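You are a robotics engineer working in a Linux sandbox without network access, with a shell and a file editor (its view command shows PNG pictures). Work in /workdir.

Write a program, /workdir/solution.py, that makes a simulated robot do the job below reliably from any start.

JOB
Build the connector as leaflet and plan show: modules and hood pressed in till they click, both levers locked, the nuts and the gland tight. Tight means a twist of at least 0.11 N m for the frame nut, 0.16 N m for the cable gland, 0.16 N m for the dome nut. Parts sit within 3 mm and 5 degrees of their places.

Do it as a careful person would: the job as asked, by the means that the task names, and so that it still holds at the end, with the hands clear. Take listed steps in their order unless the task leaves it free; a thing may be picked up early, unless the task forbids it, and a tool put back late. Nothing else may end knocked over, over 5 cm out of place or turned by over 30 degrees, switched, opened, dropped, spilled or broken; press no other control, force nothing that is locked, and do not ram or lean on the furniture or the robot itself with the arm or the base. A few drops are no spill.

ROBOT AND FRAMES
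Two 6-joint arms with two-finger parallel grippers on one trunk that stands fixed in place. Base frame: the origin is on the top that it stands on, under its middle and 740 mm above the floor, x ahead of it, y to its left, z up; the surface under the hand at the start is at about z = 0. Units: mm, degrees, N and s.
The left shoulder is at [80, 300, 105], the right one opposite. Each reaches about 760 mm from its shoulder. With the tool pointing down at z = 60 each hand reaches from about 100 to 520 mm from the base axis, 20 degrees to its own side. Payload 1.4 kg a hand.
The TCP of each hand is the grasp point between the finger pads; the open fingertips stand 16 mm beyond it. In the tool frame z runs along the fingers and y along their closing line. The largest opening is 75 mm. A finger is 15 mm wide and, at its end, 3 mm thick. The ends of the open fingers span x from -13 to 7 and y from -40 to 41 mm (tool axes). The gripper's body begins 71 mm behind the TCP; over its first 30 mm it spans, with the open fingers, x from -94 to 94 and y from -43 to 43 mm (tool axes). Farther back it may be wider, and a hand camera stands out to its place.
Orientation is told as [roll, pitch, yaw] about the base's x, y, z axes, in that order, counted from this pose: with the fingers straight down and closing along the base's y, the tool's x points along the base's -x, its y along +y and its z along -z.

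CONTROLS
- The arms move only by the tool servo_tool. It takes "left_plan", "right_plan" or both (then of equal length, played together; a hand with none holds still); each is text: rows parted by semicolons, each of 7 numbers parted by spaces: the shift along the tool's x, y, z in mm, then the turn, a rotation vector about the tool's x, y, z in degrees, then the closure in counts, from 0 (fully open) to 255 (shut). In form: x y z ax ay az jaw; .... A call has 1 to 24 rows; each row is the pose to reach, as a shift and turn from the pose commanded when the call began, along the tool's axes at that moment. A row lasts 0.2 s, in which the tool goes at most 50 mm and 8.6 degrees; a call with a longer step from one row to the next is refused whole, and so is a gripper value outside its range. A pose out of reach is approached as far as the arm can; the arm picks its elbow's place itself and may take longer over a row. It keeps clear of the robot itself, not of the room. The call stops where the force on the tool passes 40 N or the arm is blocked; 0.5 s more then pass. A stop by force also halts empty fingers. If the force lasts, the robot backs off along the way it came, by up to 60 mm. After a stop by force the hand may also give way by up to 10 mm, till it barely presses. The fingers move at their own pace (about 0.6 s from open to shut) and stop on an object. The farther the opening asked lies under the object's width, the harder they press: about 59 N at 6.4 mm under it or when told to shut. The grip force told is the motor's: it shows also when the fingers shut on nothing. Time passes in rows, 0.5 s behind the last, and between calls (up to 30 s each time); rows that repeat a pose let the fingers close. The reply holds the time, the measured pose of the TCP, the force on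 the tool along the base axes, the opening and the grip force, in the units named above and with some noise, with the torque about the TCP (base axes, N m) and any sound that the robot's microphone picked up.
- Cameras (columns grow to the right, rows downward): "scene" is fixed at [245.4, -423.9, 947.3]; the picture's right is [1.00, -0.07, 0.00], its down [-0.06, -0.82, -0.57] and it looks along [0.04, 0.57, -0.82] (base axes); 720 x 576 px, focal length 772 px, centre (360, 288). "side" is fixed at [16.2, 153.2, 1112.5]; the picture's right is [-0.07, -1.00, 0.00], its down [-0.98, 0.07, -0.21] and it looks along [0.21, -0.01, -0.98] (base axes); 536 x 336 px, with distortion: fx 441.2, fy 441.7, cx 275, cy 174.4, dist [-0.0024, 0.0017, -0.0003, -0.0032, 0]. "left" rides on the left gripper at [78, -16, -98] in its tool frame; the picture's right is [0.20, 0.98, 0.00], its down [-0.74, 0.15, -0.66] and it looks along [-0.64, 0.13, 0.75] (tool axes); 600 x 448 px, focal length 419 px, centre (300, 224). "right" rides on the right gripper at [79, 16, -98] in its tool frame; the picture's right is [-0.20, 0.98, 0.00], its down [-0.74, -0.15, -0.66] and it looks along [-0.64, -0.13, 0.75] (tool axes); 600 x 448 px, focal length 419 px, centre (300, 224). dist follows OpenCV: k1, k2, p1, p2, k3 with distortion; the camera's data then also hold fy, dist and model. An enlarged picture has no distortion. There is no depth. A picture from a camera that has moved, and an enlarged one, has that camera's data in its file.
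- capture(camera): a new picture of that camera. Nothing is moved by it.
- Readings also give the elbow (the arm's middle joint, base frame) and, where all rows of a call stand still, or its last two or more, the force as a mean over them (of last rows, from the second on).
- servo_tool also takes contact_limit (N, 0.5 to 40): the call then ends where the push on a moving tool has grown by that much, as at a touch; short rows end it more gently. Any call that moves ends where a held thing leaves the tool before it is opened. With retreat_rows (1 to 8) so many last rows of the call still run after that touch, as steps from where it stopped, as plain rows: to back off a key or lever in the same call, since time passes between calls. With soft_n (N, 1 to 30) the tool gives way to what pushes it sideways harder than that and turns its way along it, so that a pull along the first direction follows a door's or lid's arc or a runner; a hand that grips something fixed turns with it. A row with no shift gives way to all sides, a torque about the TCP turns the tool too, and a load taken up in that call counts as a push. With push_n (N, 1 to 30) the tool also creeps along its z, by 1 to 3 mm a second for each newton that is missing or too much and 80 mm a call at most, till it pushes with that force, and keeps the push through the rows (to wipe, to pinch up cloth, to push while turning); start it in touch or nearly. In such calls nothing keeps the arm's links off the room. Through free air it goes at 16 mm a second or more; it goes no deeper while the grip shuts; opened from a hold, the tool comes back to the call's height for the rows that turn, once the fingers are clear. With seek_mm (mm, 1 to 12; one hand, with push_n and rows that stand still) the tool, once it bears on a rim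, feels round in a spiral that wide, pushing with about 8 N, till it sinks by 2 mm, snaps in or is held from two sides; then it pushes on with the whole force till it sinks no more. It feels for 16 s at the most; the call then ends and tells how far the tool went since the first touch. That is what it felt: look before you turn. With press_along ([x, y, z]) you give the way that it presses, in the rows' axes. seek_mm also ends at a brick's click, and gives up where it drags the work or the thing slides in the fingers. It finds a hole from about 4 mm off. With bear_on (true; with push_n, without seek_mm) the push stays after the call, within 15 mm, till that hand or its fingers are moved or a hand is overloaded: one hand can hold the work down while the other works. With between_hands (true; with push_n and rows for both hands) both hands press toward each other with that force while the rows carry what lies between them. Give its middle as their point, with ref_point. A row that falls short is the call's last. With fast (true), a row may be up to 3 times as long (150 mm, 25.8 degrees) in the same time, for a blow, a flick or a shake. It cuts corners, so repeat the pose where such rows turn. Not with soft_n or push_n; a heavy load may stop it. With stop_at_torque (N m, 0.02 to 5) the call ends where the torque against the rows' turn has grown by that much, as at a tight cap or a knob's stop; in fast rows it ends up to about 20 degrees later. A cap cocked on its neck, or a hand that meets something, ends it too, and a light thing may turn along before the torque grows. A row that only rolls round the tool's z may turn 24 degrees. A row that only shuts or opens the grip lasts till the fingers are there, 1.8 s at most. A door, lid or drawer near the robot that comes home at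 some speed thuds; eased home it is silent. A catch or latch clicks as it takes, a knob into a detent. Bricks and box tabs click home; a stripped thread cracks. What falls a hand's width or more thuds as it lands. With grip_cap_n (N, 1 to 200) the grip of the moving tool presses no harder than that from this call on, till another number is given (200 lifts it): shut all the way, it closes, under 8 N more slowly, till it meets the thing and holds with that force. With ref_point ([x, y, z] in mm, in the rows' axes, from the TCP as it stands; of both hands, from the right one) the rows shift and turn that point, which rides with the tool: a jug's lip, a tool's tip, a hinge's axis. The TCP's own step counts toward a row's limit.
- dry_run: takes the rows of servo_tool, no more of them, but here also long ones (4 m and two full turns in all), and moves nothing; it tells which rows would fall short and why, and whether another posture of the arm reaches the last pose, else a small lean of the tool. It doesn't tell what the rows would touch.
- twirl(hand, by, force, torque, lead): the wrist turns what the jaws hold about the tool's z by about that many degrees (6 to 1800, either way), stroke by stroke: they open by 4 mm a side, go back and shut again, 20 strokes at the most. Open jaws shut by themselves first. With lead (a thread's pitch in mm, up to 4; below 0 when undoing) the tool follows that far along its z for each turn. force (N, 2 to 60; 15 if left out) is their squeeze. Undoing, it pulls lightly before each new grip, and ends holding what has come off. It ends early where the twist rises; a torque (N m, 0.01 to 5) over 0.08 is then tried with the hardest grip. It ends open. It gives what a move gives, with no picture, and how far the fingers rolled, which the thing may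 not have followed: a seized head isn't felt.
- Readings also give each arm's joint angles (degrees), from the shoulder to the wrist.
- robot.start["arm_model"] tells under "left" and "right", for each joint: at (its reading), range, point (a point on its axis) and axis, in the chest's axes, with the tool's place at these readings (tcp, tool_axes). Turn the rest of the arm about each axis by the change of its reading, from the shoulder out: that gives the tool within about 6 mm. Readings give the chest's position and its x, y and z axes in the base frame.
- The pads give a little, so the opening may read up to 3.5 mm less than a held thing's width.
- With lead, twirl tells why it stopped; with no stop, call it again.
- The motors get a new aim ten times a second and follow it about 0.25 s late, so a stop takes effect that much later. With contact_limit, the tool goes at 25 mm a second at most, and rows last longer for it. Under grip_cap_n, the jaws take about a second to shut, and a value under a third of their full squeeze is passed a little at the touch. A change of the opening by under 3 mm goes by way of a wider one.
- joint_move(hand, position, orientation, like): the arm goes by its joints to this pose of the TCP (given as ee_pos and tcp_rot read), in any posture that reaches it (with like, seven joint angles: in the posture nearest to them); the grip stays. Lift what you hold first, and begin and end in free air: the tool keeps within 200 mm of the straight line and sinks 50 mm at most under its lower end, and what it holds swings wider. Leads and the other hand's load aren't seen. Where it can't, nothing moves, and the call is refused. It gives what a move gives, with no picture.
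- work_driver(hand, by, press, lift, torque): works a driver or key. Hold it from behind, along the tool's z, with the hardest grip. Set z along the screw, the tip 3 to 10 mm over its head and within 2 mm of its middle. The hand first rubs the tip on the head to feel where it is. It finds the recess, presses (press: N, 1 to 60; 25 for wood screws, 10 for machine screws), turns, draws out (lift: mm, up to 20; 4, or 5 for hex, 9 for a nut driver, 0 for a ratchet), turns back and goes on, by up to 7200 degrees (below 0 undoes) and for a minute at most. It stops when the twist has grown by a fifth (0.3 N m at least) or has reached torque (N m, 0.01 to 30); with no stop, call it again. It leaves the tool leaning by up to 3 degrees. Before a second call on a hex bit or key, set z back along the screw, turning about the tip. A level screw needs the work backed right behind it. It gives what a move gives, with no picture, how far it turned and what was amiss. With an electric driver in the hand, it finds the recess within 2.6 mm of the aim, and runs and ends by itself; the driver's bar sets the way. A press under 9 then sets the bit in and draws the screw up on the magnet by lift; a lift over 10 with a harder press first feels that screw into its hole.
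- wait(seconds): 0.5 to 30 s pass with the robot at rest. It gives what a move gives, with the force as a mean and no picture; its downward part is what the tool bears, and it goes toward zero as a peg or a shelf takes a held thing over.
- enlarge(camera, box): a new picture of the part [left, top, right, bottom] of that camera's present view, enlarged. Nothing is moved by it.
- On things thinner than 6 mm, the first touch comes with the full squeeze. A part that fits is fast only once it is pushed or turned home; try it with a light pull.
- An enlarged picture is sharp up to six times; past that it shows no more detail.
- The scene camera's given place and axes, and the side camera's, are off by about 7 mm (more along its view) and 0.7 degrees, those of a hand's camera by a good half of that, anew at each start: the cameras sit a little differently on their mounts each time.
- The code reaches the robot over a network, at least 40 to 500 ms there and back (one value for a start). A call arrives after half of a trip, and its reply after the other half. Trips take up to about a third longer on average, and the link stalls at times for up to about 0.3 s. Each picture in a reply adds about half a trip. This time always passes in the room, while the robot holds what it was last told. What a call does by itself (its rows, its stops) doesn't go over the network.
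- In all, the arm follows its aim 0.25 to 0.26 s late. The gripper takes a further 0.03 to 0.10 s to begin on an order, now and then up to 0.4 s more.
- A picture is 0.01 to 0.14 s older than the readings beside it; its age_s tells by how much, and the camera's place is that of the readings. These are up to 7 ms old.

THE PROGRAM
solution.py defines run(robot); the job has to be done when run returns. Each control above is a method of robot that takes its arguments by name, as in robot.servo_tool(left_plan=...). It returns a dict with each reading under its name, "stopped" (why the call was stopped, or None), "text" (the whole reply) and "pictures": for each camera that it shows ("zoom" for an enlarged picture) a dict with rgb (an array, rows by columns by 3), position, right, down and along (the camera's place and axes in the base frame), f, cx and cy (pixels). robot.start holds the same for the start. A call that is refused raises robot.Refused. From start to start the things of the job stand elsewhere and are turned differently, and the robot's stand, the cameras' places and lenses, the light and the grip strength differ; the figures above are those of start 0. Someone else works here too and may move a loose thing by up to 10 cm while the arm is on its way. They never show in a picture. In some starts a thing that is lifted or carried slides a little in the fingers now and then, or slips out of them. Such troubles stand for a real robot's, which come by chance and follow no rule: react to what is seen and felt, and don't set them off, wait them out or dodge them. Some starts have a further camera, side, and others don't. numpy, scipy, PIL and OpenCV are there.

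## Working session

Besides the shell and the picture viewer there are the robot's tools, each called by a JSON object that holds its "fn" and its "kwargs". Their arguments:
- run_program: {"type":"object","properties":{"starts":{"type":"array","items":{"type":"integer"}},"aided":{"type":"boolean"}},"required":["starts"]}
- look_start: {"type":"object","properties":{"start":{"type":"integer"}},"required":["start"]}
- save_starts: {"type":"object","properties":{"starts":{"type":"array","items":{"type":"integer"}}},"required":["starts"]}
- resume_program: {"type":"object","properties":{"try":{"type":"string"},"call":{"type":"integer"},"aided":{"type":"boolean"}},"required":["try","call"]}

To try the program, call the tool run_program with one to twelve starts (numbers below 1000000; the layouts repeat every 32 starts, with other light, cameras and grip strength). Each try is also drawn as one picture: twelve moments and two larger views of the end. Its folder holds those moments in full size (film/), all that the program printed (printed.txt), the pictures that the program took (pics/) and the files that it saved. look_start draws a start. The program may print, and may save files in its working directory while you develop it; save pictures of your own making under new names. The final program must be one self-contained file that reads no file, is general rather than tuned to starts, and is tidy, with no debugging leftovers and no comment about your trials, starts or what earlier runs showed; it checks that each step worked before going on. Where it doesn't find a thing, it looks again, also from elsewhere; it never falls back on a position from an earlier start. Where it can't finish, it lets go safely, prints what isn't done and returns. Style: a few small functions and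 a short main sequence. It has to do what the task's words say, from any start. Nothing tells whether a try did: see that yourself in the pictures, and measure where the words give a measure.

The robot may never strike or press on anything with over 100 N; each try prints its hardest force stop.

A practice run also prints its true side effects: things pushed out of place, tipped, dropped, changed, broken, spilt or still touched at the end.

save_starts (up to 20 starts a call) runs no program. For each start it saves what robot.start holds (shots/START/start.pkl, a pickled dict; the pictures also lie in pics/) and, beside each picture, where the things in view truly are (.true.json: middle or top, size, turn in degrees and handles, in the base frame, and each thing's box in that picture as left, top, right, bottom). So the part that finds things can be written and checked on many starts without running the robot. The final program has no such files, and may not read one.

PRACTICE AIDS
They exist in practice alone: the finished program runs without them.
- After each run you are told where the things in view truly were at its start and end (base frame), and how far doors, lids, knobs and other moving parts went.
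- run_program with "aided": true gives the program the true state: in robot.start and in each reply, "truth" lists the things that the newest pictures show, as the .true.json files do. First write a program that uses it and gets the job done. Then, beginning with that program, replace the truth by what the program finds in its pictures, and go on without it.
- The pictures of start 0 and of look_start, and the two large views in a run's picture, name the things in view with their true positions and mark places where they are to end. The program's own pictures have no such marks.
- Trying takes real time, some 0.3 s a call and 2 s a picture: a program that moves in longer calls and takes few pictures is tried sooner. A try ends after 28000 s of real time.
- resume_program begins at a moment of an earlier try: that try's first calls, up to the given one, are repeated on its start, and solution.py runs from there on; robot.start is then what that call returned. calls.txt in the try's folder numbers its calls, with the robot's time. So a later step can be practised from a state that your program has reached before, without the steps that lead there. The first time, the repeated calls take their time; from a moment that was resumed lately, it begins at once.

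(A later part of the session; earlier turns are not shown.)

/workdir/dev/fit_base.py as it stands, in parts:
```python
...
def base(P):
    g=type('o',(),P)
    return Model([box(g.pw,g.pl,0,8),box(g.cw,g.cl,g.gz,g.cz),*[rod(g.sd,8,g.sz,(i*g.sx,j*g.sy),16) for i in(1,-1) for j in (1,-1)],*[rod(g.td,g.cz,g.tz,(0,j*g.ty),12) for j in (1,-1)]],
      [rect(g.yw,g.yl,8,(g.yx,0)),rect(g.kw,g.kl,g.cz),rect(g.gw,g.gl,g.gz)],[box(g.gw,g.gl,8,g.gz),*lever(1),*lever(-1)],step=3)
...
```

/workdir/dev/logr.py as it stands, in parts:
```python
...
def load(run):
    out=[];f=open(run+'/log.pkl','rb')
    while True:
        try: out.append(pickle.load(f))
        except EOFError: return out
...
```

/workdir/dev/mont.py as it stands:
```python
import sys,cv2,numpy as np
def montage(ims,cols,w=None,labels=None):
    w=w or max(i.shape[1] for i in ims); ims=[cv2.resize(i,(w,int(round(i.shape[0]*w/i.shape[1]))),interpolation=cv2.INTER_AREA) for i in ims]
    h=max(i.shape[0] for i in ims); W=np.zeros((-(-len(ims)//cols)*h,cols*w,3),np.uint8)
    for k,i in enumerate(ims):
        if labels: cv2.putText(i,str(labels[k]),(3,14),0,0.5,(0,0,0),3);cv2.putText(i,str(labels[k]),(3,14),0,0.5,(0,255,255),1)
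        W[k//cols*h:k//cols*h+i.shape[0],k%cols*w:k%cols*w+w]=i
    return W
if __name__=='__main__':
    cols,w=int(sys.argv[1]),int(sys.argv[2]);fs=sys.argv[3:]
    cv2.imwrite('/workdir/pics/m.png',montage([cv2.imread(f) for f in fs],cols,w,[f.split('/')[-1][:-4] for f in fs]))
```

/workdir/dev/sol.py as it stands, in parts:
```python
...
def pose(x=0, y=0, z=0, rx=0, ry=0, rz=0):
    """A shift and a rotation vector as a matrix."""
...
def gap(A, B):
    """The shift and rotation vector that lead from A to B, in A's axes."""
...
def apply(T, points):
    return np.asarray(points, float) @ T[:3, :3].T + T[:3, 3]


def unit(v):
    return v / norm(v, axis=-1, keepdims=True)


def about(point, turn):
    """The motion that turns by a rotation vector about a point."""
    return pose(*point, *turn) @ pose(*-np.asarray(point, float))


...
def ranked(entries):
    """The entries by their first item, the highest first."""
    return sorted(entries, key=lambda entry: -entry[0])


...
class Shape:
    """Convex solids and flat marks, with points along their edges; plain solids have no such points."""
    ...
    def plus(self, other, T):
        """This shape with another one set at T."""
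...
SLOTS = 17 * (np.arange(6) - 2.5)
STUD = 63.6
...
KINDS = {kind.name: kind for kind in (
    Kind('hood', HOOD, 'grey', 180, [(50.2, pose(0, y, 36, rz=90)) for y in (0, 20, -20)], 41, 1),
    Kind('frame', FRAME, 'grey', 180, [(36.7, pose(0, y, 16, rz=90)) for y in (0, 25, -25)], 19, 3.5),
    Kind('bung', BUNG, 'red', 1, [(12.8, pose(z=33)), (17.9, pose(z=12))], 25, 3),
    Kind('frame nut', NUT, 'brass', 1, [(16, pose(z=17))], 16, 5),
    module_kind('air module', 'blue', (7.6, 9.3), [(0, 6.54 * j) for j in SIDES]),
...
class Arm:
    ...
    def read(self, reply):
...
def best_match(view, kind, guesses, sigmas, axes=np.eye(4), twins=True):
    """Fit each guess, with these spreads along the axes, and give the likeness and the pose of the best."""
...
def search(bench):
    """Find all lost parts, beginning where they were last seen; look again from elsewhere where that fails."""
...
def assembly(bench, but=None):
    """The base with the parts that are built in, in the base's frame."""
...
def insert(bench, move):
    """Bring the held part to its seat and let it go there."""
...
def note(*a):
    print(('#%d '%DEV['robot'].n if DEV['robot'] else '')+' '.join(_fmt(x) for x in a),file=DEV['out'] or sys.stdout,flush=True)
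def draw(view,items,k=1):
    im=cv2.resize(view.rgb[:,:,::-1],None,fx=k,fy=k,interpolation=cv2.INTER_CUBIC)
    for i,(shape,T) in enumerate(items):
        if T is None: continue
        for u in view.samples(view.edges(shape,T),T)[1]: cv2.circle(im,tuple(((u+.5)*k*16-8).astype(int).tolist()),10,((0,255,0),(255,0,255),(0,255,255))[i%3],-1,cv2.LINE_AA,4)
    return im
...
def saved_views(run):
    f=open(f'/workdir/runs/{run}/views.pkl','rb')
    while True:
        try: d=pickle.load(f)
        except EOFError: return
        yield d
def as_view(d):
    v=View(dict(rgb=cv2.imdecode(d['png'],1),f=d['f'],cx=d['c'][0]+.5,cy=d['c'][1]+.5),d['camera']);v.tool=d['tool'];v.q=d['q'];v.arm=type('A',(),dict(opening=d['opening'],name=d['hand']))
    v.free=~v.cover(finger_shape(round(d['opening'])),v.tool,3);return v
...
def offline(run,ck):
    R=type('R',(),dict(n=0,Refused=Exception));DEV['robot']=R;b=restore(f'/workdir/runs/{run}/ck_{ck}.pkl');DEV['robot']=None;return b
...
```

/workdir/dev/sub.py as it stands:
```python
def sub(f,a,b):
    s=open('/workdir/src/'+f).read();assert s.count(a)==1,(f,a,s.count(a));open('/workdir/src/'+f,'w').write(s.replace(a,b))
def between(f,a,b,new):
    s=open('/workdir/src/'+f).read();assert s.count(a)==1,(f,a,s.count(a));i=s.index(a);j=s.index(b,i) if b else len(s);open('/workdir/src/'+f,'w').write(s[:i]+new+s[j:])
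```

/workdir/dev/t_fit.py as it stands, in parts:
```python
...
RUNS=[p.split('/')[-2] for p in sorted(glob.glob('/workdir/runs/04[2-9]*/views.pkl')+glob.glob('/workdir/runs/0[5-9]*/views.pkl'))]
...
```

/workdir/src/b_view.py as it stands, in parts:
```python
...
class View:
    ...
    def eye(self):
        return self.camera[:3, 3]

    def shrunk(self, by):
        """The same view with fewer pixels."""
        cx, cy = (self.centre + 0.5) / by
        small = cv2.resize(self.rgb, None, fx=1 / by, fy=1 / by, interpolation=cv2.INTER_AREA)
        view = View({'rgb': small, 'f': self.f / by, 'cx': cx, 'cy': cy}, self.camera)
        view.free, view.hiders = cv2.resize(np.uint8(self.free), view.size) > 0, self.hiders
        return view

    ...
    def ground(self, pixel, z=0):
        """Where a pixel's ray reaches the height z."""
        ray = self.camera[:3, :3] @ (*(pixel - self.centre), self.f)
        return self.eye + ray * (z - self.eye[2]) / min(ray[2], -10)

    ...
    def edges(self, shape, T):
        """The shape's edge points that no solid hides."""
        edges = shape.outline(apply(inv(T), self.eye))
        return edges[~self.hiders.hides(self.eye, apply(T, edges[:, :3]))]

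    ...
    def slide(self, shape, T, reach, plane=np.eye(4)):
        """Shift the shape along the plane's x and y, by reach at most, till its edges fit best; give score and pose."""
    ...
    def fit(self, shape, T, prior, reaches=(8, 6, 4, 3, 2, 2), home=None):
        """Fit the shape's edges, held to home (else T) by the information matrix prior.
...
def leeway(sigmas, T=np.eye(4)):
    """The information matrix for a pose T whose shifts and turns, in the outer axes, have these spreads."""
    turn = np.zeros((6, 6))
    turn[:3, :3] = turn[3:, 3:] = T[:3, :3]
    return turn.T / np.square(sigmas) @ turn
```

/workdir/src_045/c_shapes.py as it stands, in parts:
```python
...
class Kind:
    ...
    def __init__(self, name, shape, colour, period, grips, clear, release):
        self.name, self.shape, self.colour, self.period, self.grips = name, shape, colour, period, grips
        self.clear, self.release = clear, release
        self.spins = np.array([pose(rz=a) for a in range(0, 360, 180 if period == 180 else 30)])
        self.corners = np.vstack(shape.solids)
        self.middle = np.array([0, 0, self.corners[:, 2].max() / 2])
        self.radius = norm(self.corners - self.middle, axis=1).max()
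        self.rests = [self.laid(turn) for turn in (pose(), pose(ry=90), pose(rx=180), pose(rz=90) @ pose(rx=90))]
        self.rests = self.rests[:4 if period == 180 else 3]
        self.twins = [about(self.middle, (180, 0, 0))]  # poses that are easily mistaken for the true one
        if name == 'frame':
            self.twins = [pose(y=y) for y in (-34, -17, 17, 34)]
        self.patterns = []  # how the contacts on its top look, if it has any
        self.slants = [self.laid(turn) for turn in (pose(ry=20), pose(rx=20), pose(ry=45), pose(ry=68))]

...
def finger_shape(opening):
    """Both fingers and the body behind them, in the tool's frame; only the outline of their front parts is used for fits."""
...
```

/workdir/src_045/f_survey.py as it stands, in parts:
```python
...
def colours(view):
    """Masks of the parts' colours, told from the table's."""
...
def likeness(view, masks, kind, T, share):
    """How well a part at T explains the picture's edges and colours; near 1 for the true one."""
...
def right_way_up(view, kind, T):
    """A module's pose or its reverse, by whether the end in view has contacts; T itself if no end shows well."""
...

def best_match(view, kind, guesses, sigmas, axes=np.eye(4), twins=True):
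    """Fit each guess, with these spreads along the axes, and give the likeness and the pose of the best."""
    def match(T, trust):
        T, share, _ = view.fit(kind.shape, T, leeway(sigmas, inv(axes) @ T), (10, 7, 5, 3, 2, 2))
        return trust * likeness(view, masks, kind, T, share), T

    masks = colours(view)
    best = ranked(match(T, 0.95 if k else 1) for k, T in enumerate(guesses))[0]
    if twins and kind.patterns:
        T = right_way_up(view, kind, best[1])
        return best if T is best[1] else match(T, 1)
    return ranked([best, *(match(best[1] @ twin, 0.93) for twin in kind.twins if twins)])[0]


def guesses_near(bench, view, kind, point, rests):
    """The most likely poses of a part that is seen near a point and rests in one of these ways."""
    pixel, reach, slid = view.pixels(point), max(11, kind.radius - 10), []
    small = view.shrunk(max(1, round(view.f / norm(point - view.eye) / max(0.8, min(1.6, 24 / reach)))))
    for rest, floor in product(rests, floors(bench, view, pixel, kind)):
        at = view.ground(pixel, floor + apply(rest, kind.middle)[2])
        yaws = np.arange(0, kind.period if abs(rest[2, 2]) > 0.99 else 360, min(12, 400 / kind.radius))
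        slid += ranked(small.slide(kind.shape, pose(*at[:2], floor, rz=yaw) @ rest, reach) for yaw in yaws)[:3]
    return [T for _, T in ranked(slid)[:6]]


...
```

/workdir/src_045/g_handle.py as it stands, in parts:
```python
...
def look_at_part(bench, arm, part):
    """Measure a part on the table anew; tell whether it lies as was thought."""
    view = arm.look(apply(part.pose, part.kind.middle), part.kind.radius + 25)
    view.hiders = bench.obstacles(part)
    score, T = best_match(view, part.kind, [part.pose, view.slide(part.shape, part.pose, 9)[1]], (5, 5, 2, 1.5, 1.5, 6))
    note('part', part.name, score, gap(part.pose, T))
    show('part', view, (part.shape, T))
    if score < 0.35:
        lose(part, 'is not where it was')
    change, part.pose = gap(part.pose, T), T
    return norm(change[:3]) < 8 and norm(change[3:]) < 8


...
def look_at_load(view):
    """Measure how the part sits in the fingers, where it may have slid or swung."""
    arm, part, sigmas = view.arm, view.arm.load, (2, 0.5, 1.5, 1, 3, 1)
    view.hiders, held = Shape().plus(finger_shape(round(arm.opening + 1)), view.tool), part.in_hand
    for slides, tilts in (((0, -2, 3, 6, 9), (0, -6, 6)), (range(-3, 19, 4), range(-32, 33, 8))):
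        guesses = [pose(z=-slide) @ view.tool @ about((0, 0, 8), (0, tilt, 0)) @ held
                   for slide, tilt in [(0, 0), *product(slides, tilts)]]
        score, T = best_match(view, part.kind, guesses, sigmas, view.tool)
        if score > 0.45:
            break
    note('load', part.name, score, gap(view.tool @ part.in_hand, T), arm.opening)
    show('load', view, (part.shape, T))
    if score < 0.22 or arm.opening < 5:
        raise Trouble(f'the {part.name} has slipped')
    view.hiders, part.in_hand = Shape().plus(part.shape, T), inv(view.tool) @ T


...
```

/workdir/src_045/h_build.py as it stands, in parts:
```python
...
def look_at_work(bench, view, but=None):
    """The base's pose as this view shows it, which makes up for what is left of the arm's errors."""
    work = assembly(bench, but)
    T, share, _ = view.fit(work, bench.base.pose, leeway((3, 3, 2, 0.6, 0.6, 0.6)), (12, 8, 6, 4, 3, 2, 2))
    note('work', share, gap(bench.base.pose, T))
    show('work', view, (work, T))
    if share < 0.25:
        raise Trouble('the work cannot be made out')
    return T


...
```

```bash
cd /workdir; cat > dev/t_work.py <<'E'
"""work views: online fit against multi-start"""
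from t_fit import *
def wcases(run):
    try: txt=open(f'/workdir/runs/{run}/dbg.txt').read();offline(run,'00')
    except Exception: return
    CK=[(int(m[1]),m[2]) for m in re.finditer(r'#(\d+) CHECKPOINT (\d\d)',txt)]
    L={int(m[1]):(m[2],m[3]) for m in re.finditer(r'#(\d+) (load|seated) ([a-z ]+?) \d',txt)}
    S={int(m[1]):float(m[2]) for m in re.finditer(r'#(\d+) work (\S+)',txt)}
    V=list(saved_views(run));H={d['n']:d['poses'][0] for d in V if d['name'] in('load','seated')};B={}
    for d in V:
        if d['name']!='work': continue
        ck=[k for n,k in CK if n<d['n']][-1]
        if ck not in B: B={ck:offline(run,ck)}
        b=B[ck];v=as_view(d);v.arm=[a for a in b.arms if a.name==d['hand']][0];but=None
        if d['n'] in L:
            v.hiders=Shape().plus(KINDS[L[d['n']][1]].shape,H[d['n']])
            but=next((p for p in b.parts if p.seat is not None and norm(p.pose[:2,3]-H[d['n']][:2,3])<6 and p.name==L[d['n']][1]),None)
        yield d['n'],v,b,assembly(b,but),d['poses'][0],L.get(d['n'],('',''))
PRIOR=leeway((3,3,2,.6,.6,.6))
def old_work(v,W,P): return v.fit(W,P,PRIOR,(12,8,6,4,3,2,2))[1::-1]
def werr(v,A,B):
    p=np.array([0,0,80.]);c=apply(inv(A),v.ground(v.size/2,80))
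    return norm((apply(A,c)-apply(B,c))[:2])
def wrun(run):
    out=[];rng=np.random.default_rng(0)
    for i,(n,v,b,W,T,what) in enumerate(wcases(run)):
        if i%STEP and run not in FULL: continue
        P=b.base.pose;D=pose(*rng.normal(0,3,3))@P;R=[]
        for a in ALGS:
            t=time.process_time();R.append((a(v,W,P),a(v,W,D),(time.process_time()-t)/2))
        best=max([r[j] for r in R for j in(0,1)],key=lambda r:r[0])
        out.append((run,n,what,best[0],[[(r[j][0],werr(v,r[j][1],best[1])) for j in(0,1)] for r in R],[r[2] for r in R],gap(P,best[1])))
    return out
def wreport(algs,step,runs,full=()):
    global ALGS,STEP,FULL;ALGS,STEP,FULL=algs,step,full
    R=sum(Pool(2).map(wrun,runs,1),[]);A=np.array([r[4] for r in R]);print(len(R),'offsets',np.percentile(np.abs([r[6] for r in R]),[50,95,100],axis=0))
    for k,a in enumerate(algs):
        print(a.__name__,'cpu %.2f'%np.mean([r[5][k] for r in R]),*[('plain','disturbed')[j]+' >.7: %d >1.2: %d >2: %d median %.2f'%(*[(A[:,k,j,1]>x).sum() for x in(.7,1.2,2)],np.median(A[:,k,j,1])) for j in(0,1)])
    for r in R:
        if np.array(r[4])[-1,:,1].max()>1.2 or r[4][0][0][1]>1.2: print(*r[:3],'%.2f'%r[3],np.array(r[4]).ravel(),r[6][:3])
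E
cat > /tmp/b4.py <<'E'
import sys;sys.path.insert(0,'/workdir/dev')
from t_work import *
def w1(v,W,P):
    small=v.shrunk(2)
    G=[P]+[T for _,T in ranked(small.slide(W,pose(z=z)@P,10) for z in (-6,-3,0,3,6))[:2]]
    return ranked(v.fit(W,T,PRIOR,(8,6,4,3,2,2))[1::-1] for T in G)[0]
def w2(v,W,P):
    small=v.shrunk(2)
    G=[P,small.fit(W,P,PRIOR,(12,8,6,4,3,2))[0]]+[T for _,T in ranked(small.slide(W,pose(z=z)@P,10) for z in (-6,-3,0,3,6))[:2]]
    T=ranked(v.fit(W,T,PRIOR,(12,8,6,4,3,2,2))[1::-1] for T in G)[0][1]
    return v.fit(W,T,PRIOR,(4,3,2,2))[1::-1]
wreport([old_work,w1,w2],6,[r for r in RUNS if r>'043'],('045_start69',))
E
time python3 /tmp/b4.py
```

```text
109 offsets [[0.7  0.52 0.66 0.15 0.4  0.15]
 [2.55 1.88 1.67 0.52 1.27 0.38]
 [3.88 3.15 3.12 0.77 1.48 0.86]]
old_work cpu 0.06 plain >.7: 22 >1.2: 18 >2: 8 median 0.08 disturbed >.7: 77 >1.2: 71 >2: 54 median 1.99
w1 cpu 0.20 plain >.7: 18 >1.2: 13 >2: 6 median 0.06 disturbed >.7: 27 >1.2: 14 >2: 11 median 0.12
w2 cpu 0.38 plain >.7: 8 >1.2: 5 >2: 3 median 0.03 disturbed >.7: 11 >1.2: 6 >2: 3 median 0.04
043_start35 127 ('load', 'frame') 0.86 [0.71 1.72 0.71 1.84 0.73 1.87 0.79 2.12 0.86 0.   0.86 0.01] [ 1.35 -0.61 -0.47]
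043_start35 914 ('seated', 'hood') 0.57 [0.56 2.84 0.56 0.09 0.56 2.84 0.56 0.09 0.56 2.79 0.57 0.  ] [-2.79  1.07  0.19]
043_start35 979 ('load', 'gland') 0.45 [0.43 1.32 0.42 1.27 0.43 1.32 0.44 5.13 0.45 0.   0.44 5.16] [ 2.54 -0.24 -1.2 ]
043_start37 197 ('load', 'frame nut') 0.48 [0.48 2.06 0.46 1.59 0.48 2.18 0.48 2.08 0.48 0.   0.48 0.  ] [ 1.34  1.06 -0.42]
043_start37 685 ('seated', 'signal module') 0.55 [0.37 1.93 0.38 2.82 0.55 0.04 0.55 0.21 0.55 0.   0.55 0.02] [ 2.56 -1.05  0.94]
043_start40 460 ('seated', 'frame nut') 0.45 [0.4  1.42 0.41 2.77 0.44 0.08 0.4  0.77 0.45 0.05 0.45 0.  ] [0.59 3.15 1.5 ]
043_start44 116 ('load', 'frame') 0.83 [0.72 2.11 0.83 0.13 0.72 2.79 0.83 0.12 0.83 0.02 0.83 0.  ] [0.28 0.2  0.24]
043_start44 679 ('seated', 'air module') 0.55 [0.55 0.19 0.34 3.01 0.55 0.   0.44 1.6  0.55 0.17 0.43 1.2 ] [ 0.17 -0.4  -0.26]
043_start44 865 ('seated', 'gland') 0.50 [0.44 1.26 0.46 1.91 0.48 1.96 0.46 2.15 0.5  0.   0.5  0.03] [1.17 0.24 0.19]
043_start47 465 ('load', 'power module') 0.59 [0.59 0.01 0.5  2.8  0.59 0.   0.57 1.73 0.59 0.05 0.57 1.66] [-0.39  0.02  0.78]
045_start69 163 ('load', 'frame nut') 0.48 [0.46 2.06 0.3  5.46 0.46 2.05 0.46 2.09 0.48 0.   0.46 2.09] [ 1.03  0.91 -0.58]
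045_start69 167 ('load', 'frame nut') 0.46 [0.44 1.95 0.22 7.23 0.44 3.15 0.46 0.   0.45 2.06 0.46 0.05] [ 0.42  0.49 -0.66]
045_start69 177 ('seated', 'frame nut') 0.47 [0.47 2.08 0.34 5.43 0.47 0.   0.47 2.06 0.47 0.06 0.47 0.09] [ 1.75  1.19 -0.93]
045_start69 195 ('load', 'frame nut') 0.44 [0.41 1.74 0.32 3.33 0.44 0.07 0.42 2.07 0.44 0.   0.44 0.01] [ 0.66 -0.54 -0.07]
045_start69 204 ('seated', 'frame nut') 0.46 [0.42 2.02 0.46 0.15 0.46 0.   0.46 0.1  0.46 0.11 0.46 0.17] [2.17 0.1  0.36]
045_start69 207 ('seated', 'frame nut') 0.44 [0.4  2.6  0.26 4.67 0.41 2.29 0.41 2.16 0.44 0.01 0.44 0.  ] [ 1.08 -0.13 -1.21]
045_start69 306 ('seated', 'frame nut') 0.45 [0.4  2.58 0.26 6.25 0.45 0.01 0.45 0.01 0.45 0.07 0.45 0.  ] [ 2.11  0.62 -0.98]
045_start76 924 ('seated', 'gland') 0.58 [0.58 1.31 0.57 1.35 0.58 1.31 0.56 1.1  0.57 1.4  0.58 0.  ] [-0.25  1.71 -0.63]
045_start76 985 ('seated', 'dome nut') 0.46 [0.42 1.58 0.44 1.58 0.43 1.97 0.44 1.55 0.45 1.95 0.46 0.  ] [-3.88  0.06  0.74]
045_start79 448 ('load', 'power module') 0.56 [0.55 0.01 0.55 1.63 0.56 0.   0.54 0.15 0.55 0.07 0.55 1.99] [-0.66 -0.36  0.84]
045_start84 522 ('load', 'air module') 0.62 [0.52 0.24 0.24 8.14 0.6  0.58 0.56 7.19 0.62 0.   0.57 7.4 ] [ 1.04 -0.28  3.12]
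045_start84 1020 ('seated', 'dome nut') 0.49 [0.44 1.44 0.49 0.   0.43 0.97 0.49 0.02 0.45 4.16 0.49 0.12] [-0.26 -0.15 -0.15]
real	1m20.227s
user	2m31.631s
sys	0m5.486s
```

```bash
cd /workdir; cat > /tmp/b5.py <<'E'
import sys;sys.path.insert(0,'/workdir/dev')
from t_work import *
from mont import montage
exec(open('/tmp/b4.py').read().split('wreport(')[0].split('import *')[1])
ims=[];lab=[]
for run,N in (('045_start69',(204,163)),('043_start37',(197,))):
    for n,v,b,W,T,what in wcases(run):
        if n in N:
            R=ranked(v.fit(W,pose(*d)@b.base.pose,PRIOR,(8,6,4,3,2,2,2))[1::-1] for d in product((-3,0,3),repeat=3));K=[]
            for s,T in R:
                if all(werr(v,T,U)>1 for _,U in K): K.append((s,T))
            for s,T in K[:2]:
                ims.append(draw(v,[(W,T)],2));lab.append('%s %d %.2f'%(run,n,s));print(lab[-1],gap(b.base.pose,T),'eye',apply(inv(T),v.eye))
cv2.imwrite('/workdir/pics/m.png',montage(ims,2,760,lab))
E
python3 /tmp/b5.py
```

```text
045_start69 163 0.48 [ 1.17  0.55 -1.19  0.18  0.72  0.03] eye [-61.43 132.09 215.  ]
045_start69 163 0.47 [ 1.31  0.64 -1.34 -0.46 -0.74  0.  ] eye [-56.09 129.51 218.14]
045_start69 204 0.47 [ 2.21  0.   -1.   -0.11  0.94  0.09] eye [-86.45 170.03 191.85]
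045_start69 204 0.44 [1.74 2.42 1.76 0.23 0.2  0.2 ] eye [-83.15 168.89 189.2 ]
043_start37 197 0.48 [ 1.36  1.03 -0.45  0.01  0.61  0.28] eye [-61.81 131.63 193.27]
043_start37 197 0.48 [ 1.55  1.11 -0.01 -0.25 -1.03  0.34] eye [-56.33 130.69 195.14]
```

View /workdir/pics/m.png

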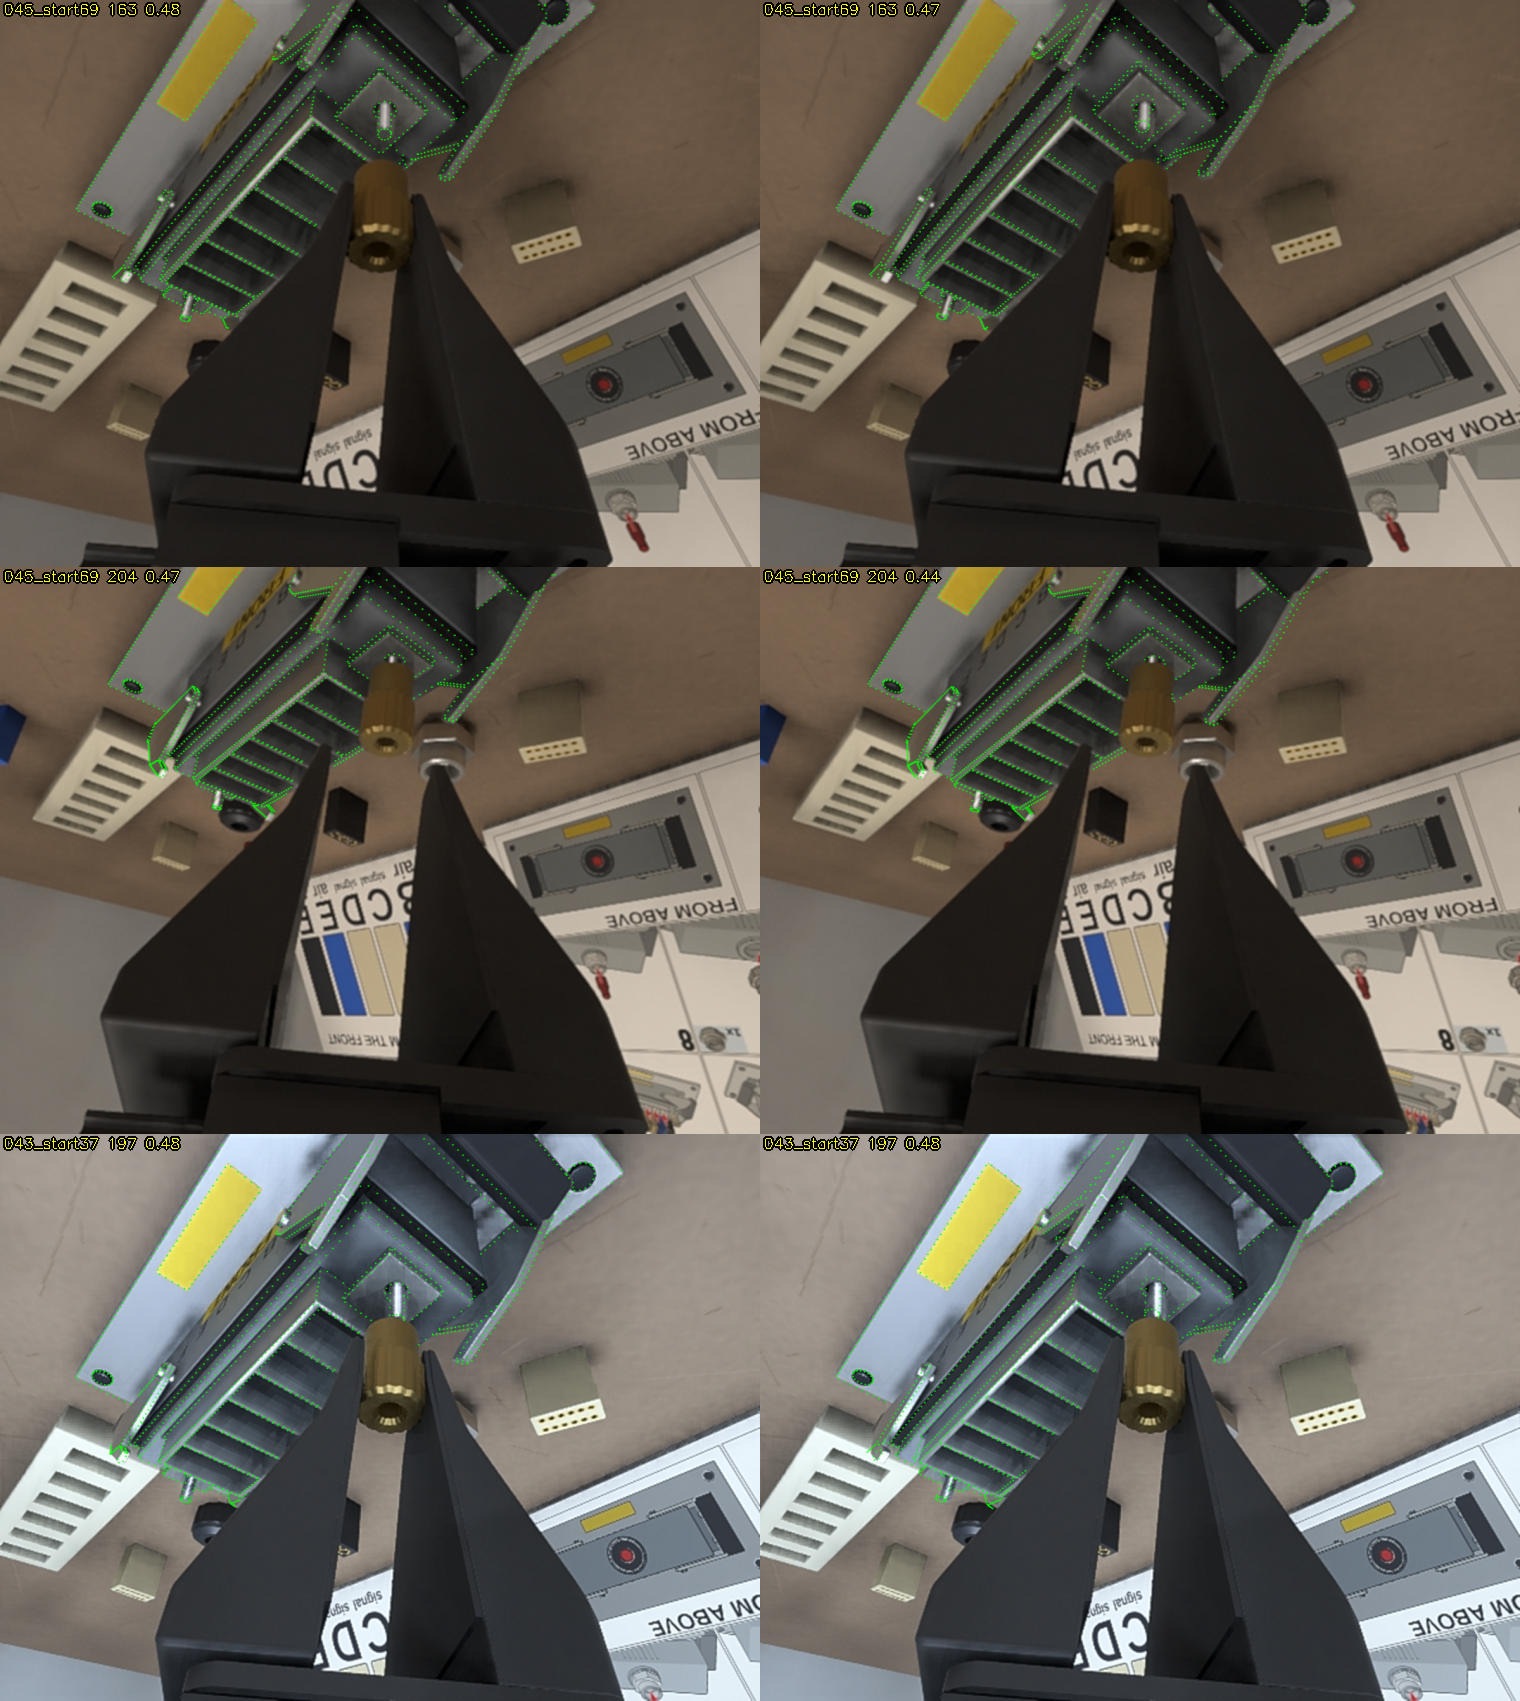

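```bash
cd /workdir; cat > dev/t_work2.py <<'E'
"""work fits judged by where the seated part shows in the same picture"""
from t_work import *
def prep(run):
    out=[]
    try: H={d['n']:d['poses'][0] for d in saved_views(run) if d['name']=='seated'}
    except Exception: return out
    for n,v,b,W,T,(what,name) in wcases(run):
        if what!='seated' or name in('frame','hood'): continue
        K=KINDS[name];hid=v.hiders;v.hiders=Shape().plus(W,T);P=H[n];small=v.shrunk(2)
        s,F=best_match(v,K,[P]+[small.slide(K.shape,pose(z=z)@P,5)[1] for z in(0,-2,2)],(3,3,3,.5,.5,3),twins=False)
        if s>.5: out.append((run,n,name,s,F))
    return out
def judge(run):
    out=[];C={c[1]:c for c in PREP if c[0]==run}
    for n,v,b,W,T,(what,name) in (wcases(run) if C else ()):
        if n not in C: continue
        F=C[n][4];K=KINDS[name];m=apply(F,K.middle*1.3);y=apply(inv(b.base.pose),m)[1]
        ys=np.array([-STUD,STUD] if name=='frame nut' else SLOTS if 'module' in name else [0]);y=ys[np.abs(ys-y).argmin()];e=unit(np.cross((0,0,1),m-v.eye));row=[]
        for a in ALGS:
            t=time.process_time();s,B=a(v,W,b.base.pose,np.array([0,y,apply(inv(b.base.pose),F[:3,3])[2]+10]));p=apply(inv(B),m);row.append(((m-apply(B,(0,y,p[2])))@e,s,time.process_time()-t))
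        out.append((run,n,name,row))
    return out
def jreport(algs,step=1):
    global ALGS,PREP;ALGS=algs
    if not os.path.exists('/tmp/prep.pkl'): pickle.dump(sum(Pool(2).map(prep,RUNS,1),[]),open('/tmp/prep.pkl','wb'))
    PREP=pickle.load(open('/tmp/prep.pkl','rb'))[::step]
    R=sum(Pool(2).map(judge,RUNS,1),[]);A=np.array([r[3] for r in R]);print(len(R));N=np.array([r[2].split()[-1] if r[2]!='frame nut' else 'fnut' for r in R])
    for k,a in enumerate(algs):
        e=np.abs(A[:,k,0]);print('%-22s cpu %.2f share %.3f'%(a.__name__,A[:,k,2].mean(),A[:,k,1].mean()),np.percentile(e,[50,90,97,100]),*['%s %.2f'%(w,np.sqrt((e[N==w]**2).mean())) for w in sorted(set(N))])
    return R
E
cat > /tmp/b6.py <<'E'
import sys;sys.path.insert(0,'/workdir/dev')
from t_work2 import *
def mk(tilt,multi,near=0):
    def f(v,W,P,c):
        pr=leeway((3,3,2,tilt,tilt,max(tilt,.3)));G=[P]
        if near:
            W2=Shape().plus(W,np.eye(4));W2.edges=W2.edges[norm(W2.edges[:,:3]-c,axis=1)<near]
        if multi:
            small=v.shrunk(2);G+=[T for _,T in ranked(small.slide(W,pose(z=z)@P,10) for z in (-6,-3,0,3,6))[:2]]
        s,T=ranked(v.fit(W,T,pr,(12,8,6,4,3,2,2) if T is P else (6,4,3,2,2),P)[1::-1] for T in G)[0]
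        if near: T=v.fit(W2,T,leeway((.3,.3,.3,.02,.02,.05)),(4,3,2,2))[0]
        return s,T
    f.__name__=f'{tilt} {multi} {near}';return f
jreport([mk(.6,0),mk(.6,1),mk(.15,1),mk(.07,1),mk(.03,1),mk(.07,1,60),mk(.15,1,45)])
E
time python3 /tmp/b6.py
```

```text
340
0.6 0 0                cpu 0.06 share 0.526 [0.29 0.75 1.74 2.87] bung 0.51 fnut 0.48 gland 0.40 module 0.69 nut 0.40
0.6 1 0                cpu 0.18 share 0.531 [0.27 0.7  1.39 2.87] bung 0.51 fnut 0.36 gland 0.37 module 0.68 nut 0.39
0.15 1 0               cpu 0.18 share 0.519 [0.28 0.66 1.14 2.93] bung 0.49 fnut 0.31 gland 0.32 module 0.67 nut 0.36
0.07 1 0               cpu 0.18 share 0.512 [0.29 0.67 1.1  2.97] bung 0.48 fnut 0.34 gland 0.32 module 0.67 nut 0.35
0.03 1 0               cpu 0.19 share 0.509 [0.28 0.67 1.07 2.97] bung 0.48 fnut 0.34 gland 0.33 module 0.67 nut 0.36
0.07 1 60              cpu 0.20 share 0.512 [0.29 0.67 1.15 2.93] bung 0.50 fnut 0.33 gland 0.38 module 0.66 nut 0.38
0.15 1 45              cpu 0.20 share 0.519 [0.27 0.67 1.14 2.88] bung 0.51 fnut 0.31 gland 0.38 module 0.65 nut 0.40
real	4m1.149s
user	7m45.671s
sys	0m6.728s
```

```bash
cd /workdir; python3 - <<'E'
import sys;sys.path.insert(0,'dev')
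from sub import *
between('f_survey.py','def best_match(','def guesses_near(','''def best_match(view, kind, guesses, sigmas, axes=np.eye(4), twins=True, doubt=0.05):
    """Fit each guess, with these spreads along the axes, and give the likeness and the pose of the best.

    A fit that ends far from the first guess loses the share doubt of its likeness.
    """
    def match(T):
        T, share, _ = view.fit(kind.shape, T, leeway(sigmas, inv(axes) @ T), (10, 7, 5, 3, 2, 2))
        return likeness(view, masks, kind, T, share), T

    def trust(T):
        change = gap(guesses[0] @ pose(*kind.middle), T @ pose(*kind.middle)) / (5, 5, 5, 12, 12, 30)
        return 1 - doubt * (1 - np.exp(-change @ change))

    masks = colours(view)
    best = max(map(match, guesses), key=lambda fit: fit[0] * trust(fit[1]))
    if twins and kind.patterns:
        T = right_way_up(view, kind, best[1])
        return best if T is best[1] else match(T)
    return ranked([best, *((0.93 * score, T) for score, T in map(match, best[1] @ kind.twins))])[0] if twins else best


def locate(view, kind, expected, others, reach, sigmas, axes=np.eye(4), doubt=0.1):
    """Fit a part where it is expected, and within reach of the other poses along the axes' x and y."""
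    small = view.shrunk(2)
    slid = ranked(small.slide(kind.shape, T, reach, axes) for T in others)
    _, T = best_match(view, kind, [expected] + [T for _, T in slid[:6]], sigmas, axes, False, doubt)
    return best_match(view, kind, [T], sigmas, axes)


''')
sub('c_shapes.py','''        self.twins = [about(self.middle, (180, 0, 0))]  # poses that are easily mistaken for the true one
        if name == 'frame':
            self.twins = [pose(y=y) for y in (-34, -17, 17, 34)]''','''        self.twins = np.array([about(self.middle, (180, 0, 0))])  # poses that are easily mistaken for the true one
        if name == 'frame':
            self.twins = np.array([pose(y=y) for y in (-34, -17, 17, 34)])''')
sub('g_handle.py','''    score, T = best_match(view, part.kind, [part.pose, view.slide(part.shape, part.pose, 9)[1]], (5, 5, 2, 1.5, 1.5, 6))
''','''    others = [pose(z=z) @ about(apply(part.pose, part.kind.middle), (0, 0, yaw)) @ part.pose
              for z, yaw in product((0, -4, 4, -8, 8), (0, -5, 5))]
    score, T = locate(view, part.kind, part.pose, others, 16, (5, 5, 3, 1.5, 1.5, 6))
''')
between('g_handle.py','    arm, part, sigmas = view.arm',"    note('load'",'''    arm, part = view.arm, view.arm.load
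    view.hiders = Shape().plus(finger_shape(round(arm.opening + 1)), view.tool)
    swung = [view.tool @ pose(z=3) @ about((0, 0, 8), (0, tilt, 0)) @ part.in_hand for tilt in range(-36, 37, 4)]
    score, T = locate(view, part.kind, view.tool @ part.in_hand, swung, 13, (2, 2, 0.6, 1, 1, 3),
                      view.tool @ pose(rx=90), doubt=0.2)
''')
sub('h_build.py','''    work = assembly(bench, but)
    T, share, _ = view.fit(work, bench.base.pose, leeway((3, 3, 2, 0.6, 0.6, 0.6)), (12, 8, 6, 4, 3, 2, 2))
''','''    work, home, small = assembly(bench, but), bench.base.pose, view.shrunk(2)
    slid = ranked(small.slide(work, pose(z=z) @ home, 10) for z in (0, -3, 3, -6, 6))
    T, share, _ = max((view.fit(work, T, leeway((3, 3, 2, 0.12, 0.12, 0.3)), (8, 6, 4, 3, 2, 2), home)
                       for T in [home] + [T for _, T in slid[:3]]), key=lambda fit: fit[1])
''')
E
python3 build.py dev/m_full.py; cat > /tmp/b7.py <<'E'
import sys;sys.path.insert(0,'/workdir/dev')
from t_work import *
def one(run):
    out=[];i=0
    try: H={d['n']:d['poses'][0] for d in saved_views(run) if d['name']=='seated'}
    except Exception: return out
    for n,v,b,W,T,(what,name) in wcases(run):
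        i+=1
        if what!='seated' or (i%3 and not(run[-2:]=='69' or run[-2:]=='79' and n>850)): continue
        K=KINDS[name];P=H[n];y=apply(inv(b.base.pose),P[:3,3])[1]
        ys=np.array([-STUD,STUD] if name=='frame nut' else SLOTS if 'module' in name else [0]);y=ys[np.abs(ys-y).argmin()]
        seat=pose(0,y,{'frame':56,'frame nut':70,'hood':58.5,'gland':115.7,'bung':125.7,'dome nut':135.7}.get(name,60),rz=90*('module' in name))
        but=next((p for p in b.parts if p.seat is not None and norm(p.seat[:3,3]-seat[:3,3])<1),None)
        base=look_at_work(b,v,but);v.hiders=Shape().plus(W,base);home=base@seat
        guesses=[home@pose(z=z,rz=yaw) for z in range(0,int(K.release)+6,2) for yaw in (range(0,60,10) if K.period==60 else (0,))]
        s,T=best_match(v,K,guesses,(1.2,1.2,3,1.2,1.2,5),twins=False,doubt=0)
        tilted=[T@pose(z=z)@about(K.middle,pose(rz=way)[:3,0]*tilt) for tilt,way,z in product((12,24),range(0,360,45),(1,6))]
        small=v.shrunk(2);G=[T for _,T in ranked(small.slide(K.shape,T,8) for T in tilted)[:4]]
        s2,U=best_match(v,K,G,(4,4,4,5,5,5),twins=False,doubt=0)
        out.append((run,n,name,s,gap(home,T),s2,gap(home,U)))
    return out
R=sum(Pool(2).map(one,[r for r in RUNS if r>'043'],1),[]);pickle.dump(R,open('/tmp/b7.pkl','wb'))
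for k in KINDS:
    S=[r for r in R if r[2]==k];print(k,len(S),np.sort([r[3] for r in S])[:5],'lat',np.sort([norm(r[4][:2]) for r in S])[-3:],'ratio',np.sort([r[5]/r[3] for r in S if norm(r[6][3:5])>8]+[0])[-4:])
for r in R:
    if r[3]<.35 or r[5]>1.1*r[3] and norm(r[6][3:5])>6: print(*r[:3],'%.2f'%r[3],r[4].round(1),'%.2f'%r[5],r[6].round(1))
E
time python3 /tmp/b7.py
```

```text
1954 lines
hood 3 [0.47 0.56 0.65] lat [0.32 0.52 0.94] ratio [0.   0.32 0.59 0.66]
frame 11 [0.67 0.79 0.8  0.8  0.8 ] lat [1.02 1.08 1.32] ratio [0.   0.71 0.73]
bung 1 [0.69] lat [0.25] ratio [0.   0.75]
frame nut 37 [0.66 0.69 0.71 0.75 0.77] lat [0.73 0.74 1.02] ratio [0.69 0.7  0.72 0.78]
air module 30 [0.29 0.4  0.41 0.42 0.42] lat [1.18 1.24 1.63] ratio [2.43 2.54 2.55 3.4 ]
signal module 11 [0.44 0.48 0.52 0.55 0.64] lat [0.51 0.84 0.88] ratio [0.84 0.85 0.92 1.09]
power module 16 [0.4  0.42 0.79 0.79 0.79] lat [0.73 0.9  1.14] ratio [1.01 1.2  2.34 2.35]
dome nut 5 [0.72 0.81 0.81 0.84 0.85] lat [0.41 0.42 0.6 ] ratio [0.51 0.52 0.55 0.55]
gland 5 [0.61 0.68 0.7  0.73 0.78] lat [0.41 0.43 0.73] ratio [0.   0.56 0.56 0.66]
043_start35 844 power module 0.79 [-0.4  0.5  3.1 -0.7 -0.6 -0.1] 0.95 [-0.1 -2.9  5.4 -8.1 -0.8  0.3]
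043_start40 1401 air module 0.78 [ 0.4  0.5  3.6 -0.8 -0.1 -0.1] 0.88 [ 1.6 -4.7  3.7 -9.3 -1.9 -0.4]
043_start40 1638 power module 0.40 [ 1.1  0.2  2.1 -0.1  0.8  0.5] 0.93 [ 6.1  7.8  4.7  7.5 -8.1  1.5]
043_start40 1666 power module 0.42 [ 0.2  0.2  0.1 -0.1  0.2  0.2] 0.98 [ 5.5  7.4  1.3  7.5 -8.9  1.1]
045_start79 856 air module 0.42 [ 0.3  0.3 13.7 -0.2  0.1  0.8] 0.97 [  5.    0.4  17.3  -0.2 -20.    0.9]
045_start79 859 air module 0.42 [-0.   0.2 12.9 -0.3 -0.1  0.7] 1.01 [  4.3   0.2  16.7  -0.2 -20.    1.2]
045_start79 868 air module 0.41 [ 0.2  0.1 13.6  0.1 -0.   0.9] 1.05 [  5.1  -0.1  17.4  -0.3 -21.    1.1]
045_start79 877 air module 0.40 [-0.3 -0.2 13.4 -0.1 -0.2  0.6] 1.01 [  5.8  -0.3  18.   -0.3 -22.3   1.1]
045_start79 888 air module 0.29 [ 0.8  0.9  4.6 -0.4  0.4 -0.2] 0.99 [  1.8 -10.2  15.1 -15.4 -16.3  -2.3]
real	0m34.514s
user	1m3.722s
sys	0m2.147s
```

```bash
cd /workdir; python3 - <<'E'
import sys,glob,re;sys.path.insert(0,'dev')
from logr import load
for r in sorted(glob.glob('runs/04[35]_*')):
    out=[]
    for n,name,kw,d,_ in load(r):
        m=re.search(r'out of reach.*?: row (\d+).*?\(row \d+: (.*?)[;(].*?short by ([\d.]+) mm and ([\d.]+)',d.get('text',''))
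        if m: out.append('%d:%s/%d %s %s'%(n,m[1],len(list(kw.values())[0].split(';')),m[2].replace("the arm would meet the robot's",'').replace(' at its end ','').replace('joint ','j'),m[3][:-2]))
        elif 'reach' in d.get('text',''): out.append((n,d['text'][d['text'].index('reach')-20:][:150]))
    print(r[5:],out[:14])
E
```

```text
043_start35 []
043_start36 []
043_start37 ['34:24/24  body 3', '35:1/2  body 3']
043_start40 ['1358:8/8  body 3', "1740:6/24 the arm can't take that pose from this posture 12", '1741:3/8 the arm is stretched 18']
043_start43 []
043_start44 []
043_start47 ['594:1/1  body 14', '595:1/1  body 11', '596:2/2  body 21', '626:12/12  body 8', '629:1/1  body 9', '631:1/1  body 5', '634:1/2  body 7', '635:1/3  body 8', '636:1/6  body 5', '637:1/7  body 5', '638:1/7  body 6', '639:1/7  body 5', '641:1/3  body 18', '646:5/18 j4 12']
043_start52 []
043_start62 []
043_start63 ['507:11/12  body 18', '509:1/1  body 31', '511:1/1  body 31', '514:1/1  body 32', '516:1/1  body 31', '518:1/1  body 32', '521:1/1  body 30', '523:1/1  body 31', '525:1/1  body 29', '528:1/1  body 33', '530:1/1  body 30', '532:1/1  body 31', '535:1/1  body 32', '537:1/1  body 31']
045_start69 []
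045_start72 []
045_start76 []
045_start79 ['670:2/2  body 7', '671:1/1  body 7', '672:1/1  body 6', '727:1/2  body 16', '728:3/3  body 10', '730:10/11  body 7', '732:4/7 j4 10']
045_start84 []
045_start95 ['658:2/2  body 21', '659:2/2  body 11', '661:7/9  body 4', '663:5/7 j4 19', '664:2/24 j4 12', '665:5/9  body 39']
```

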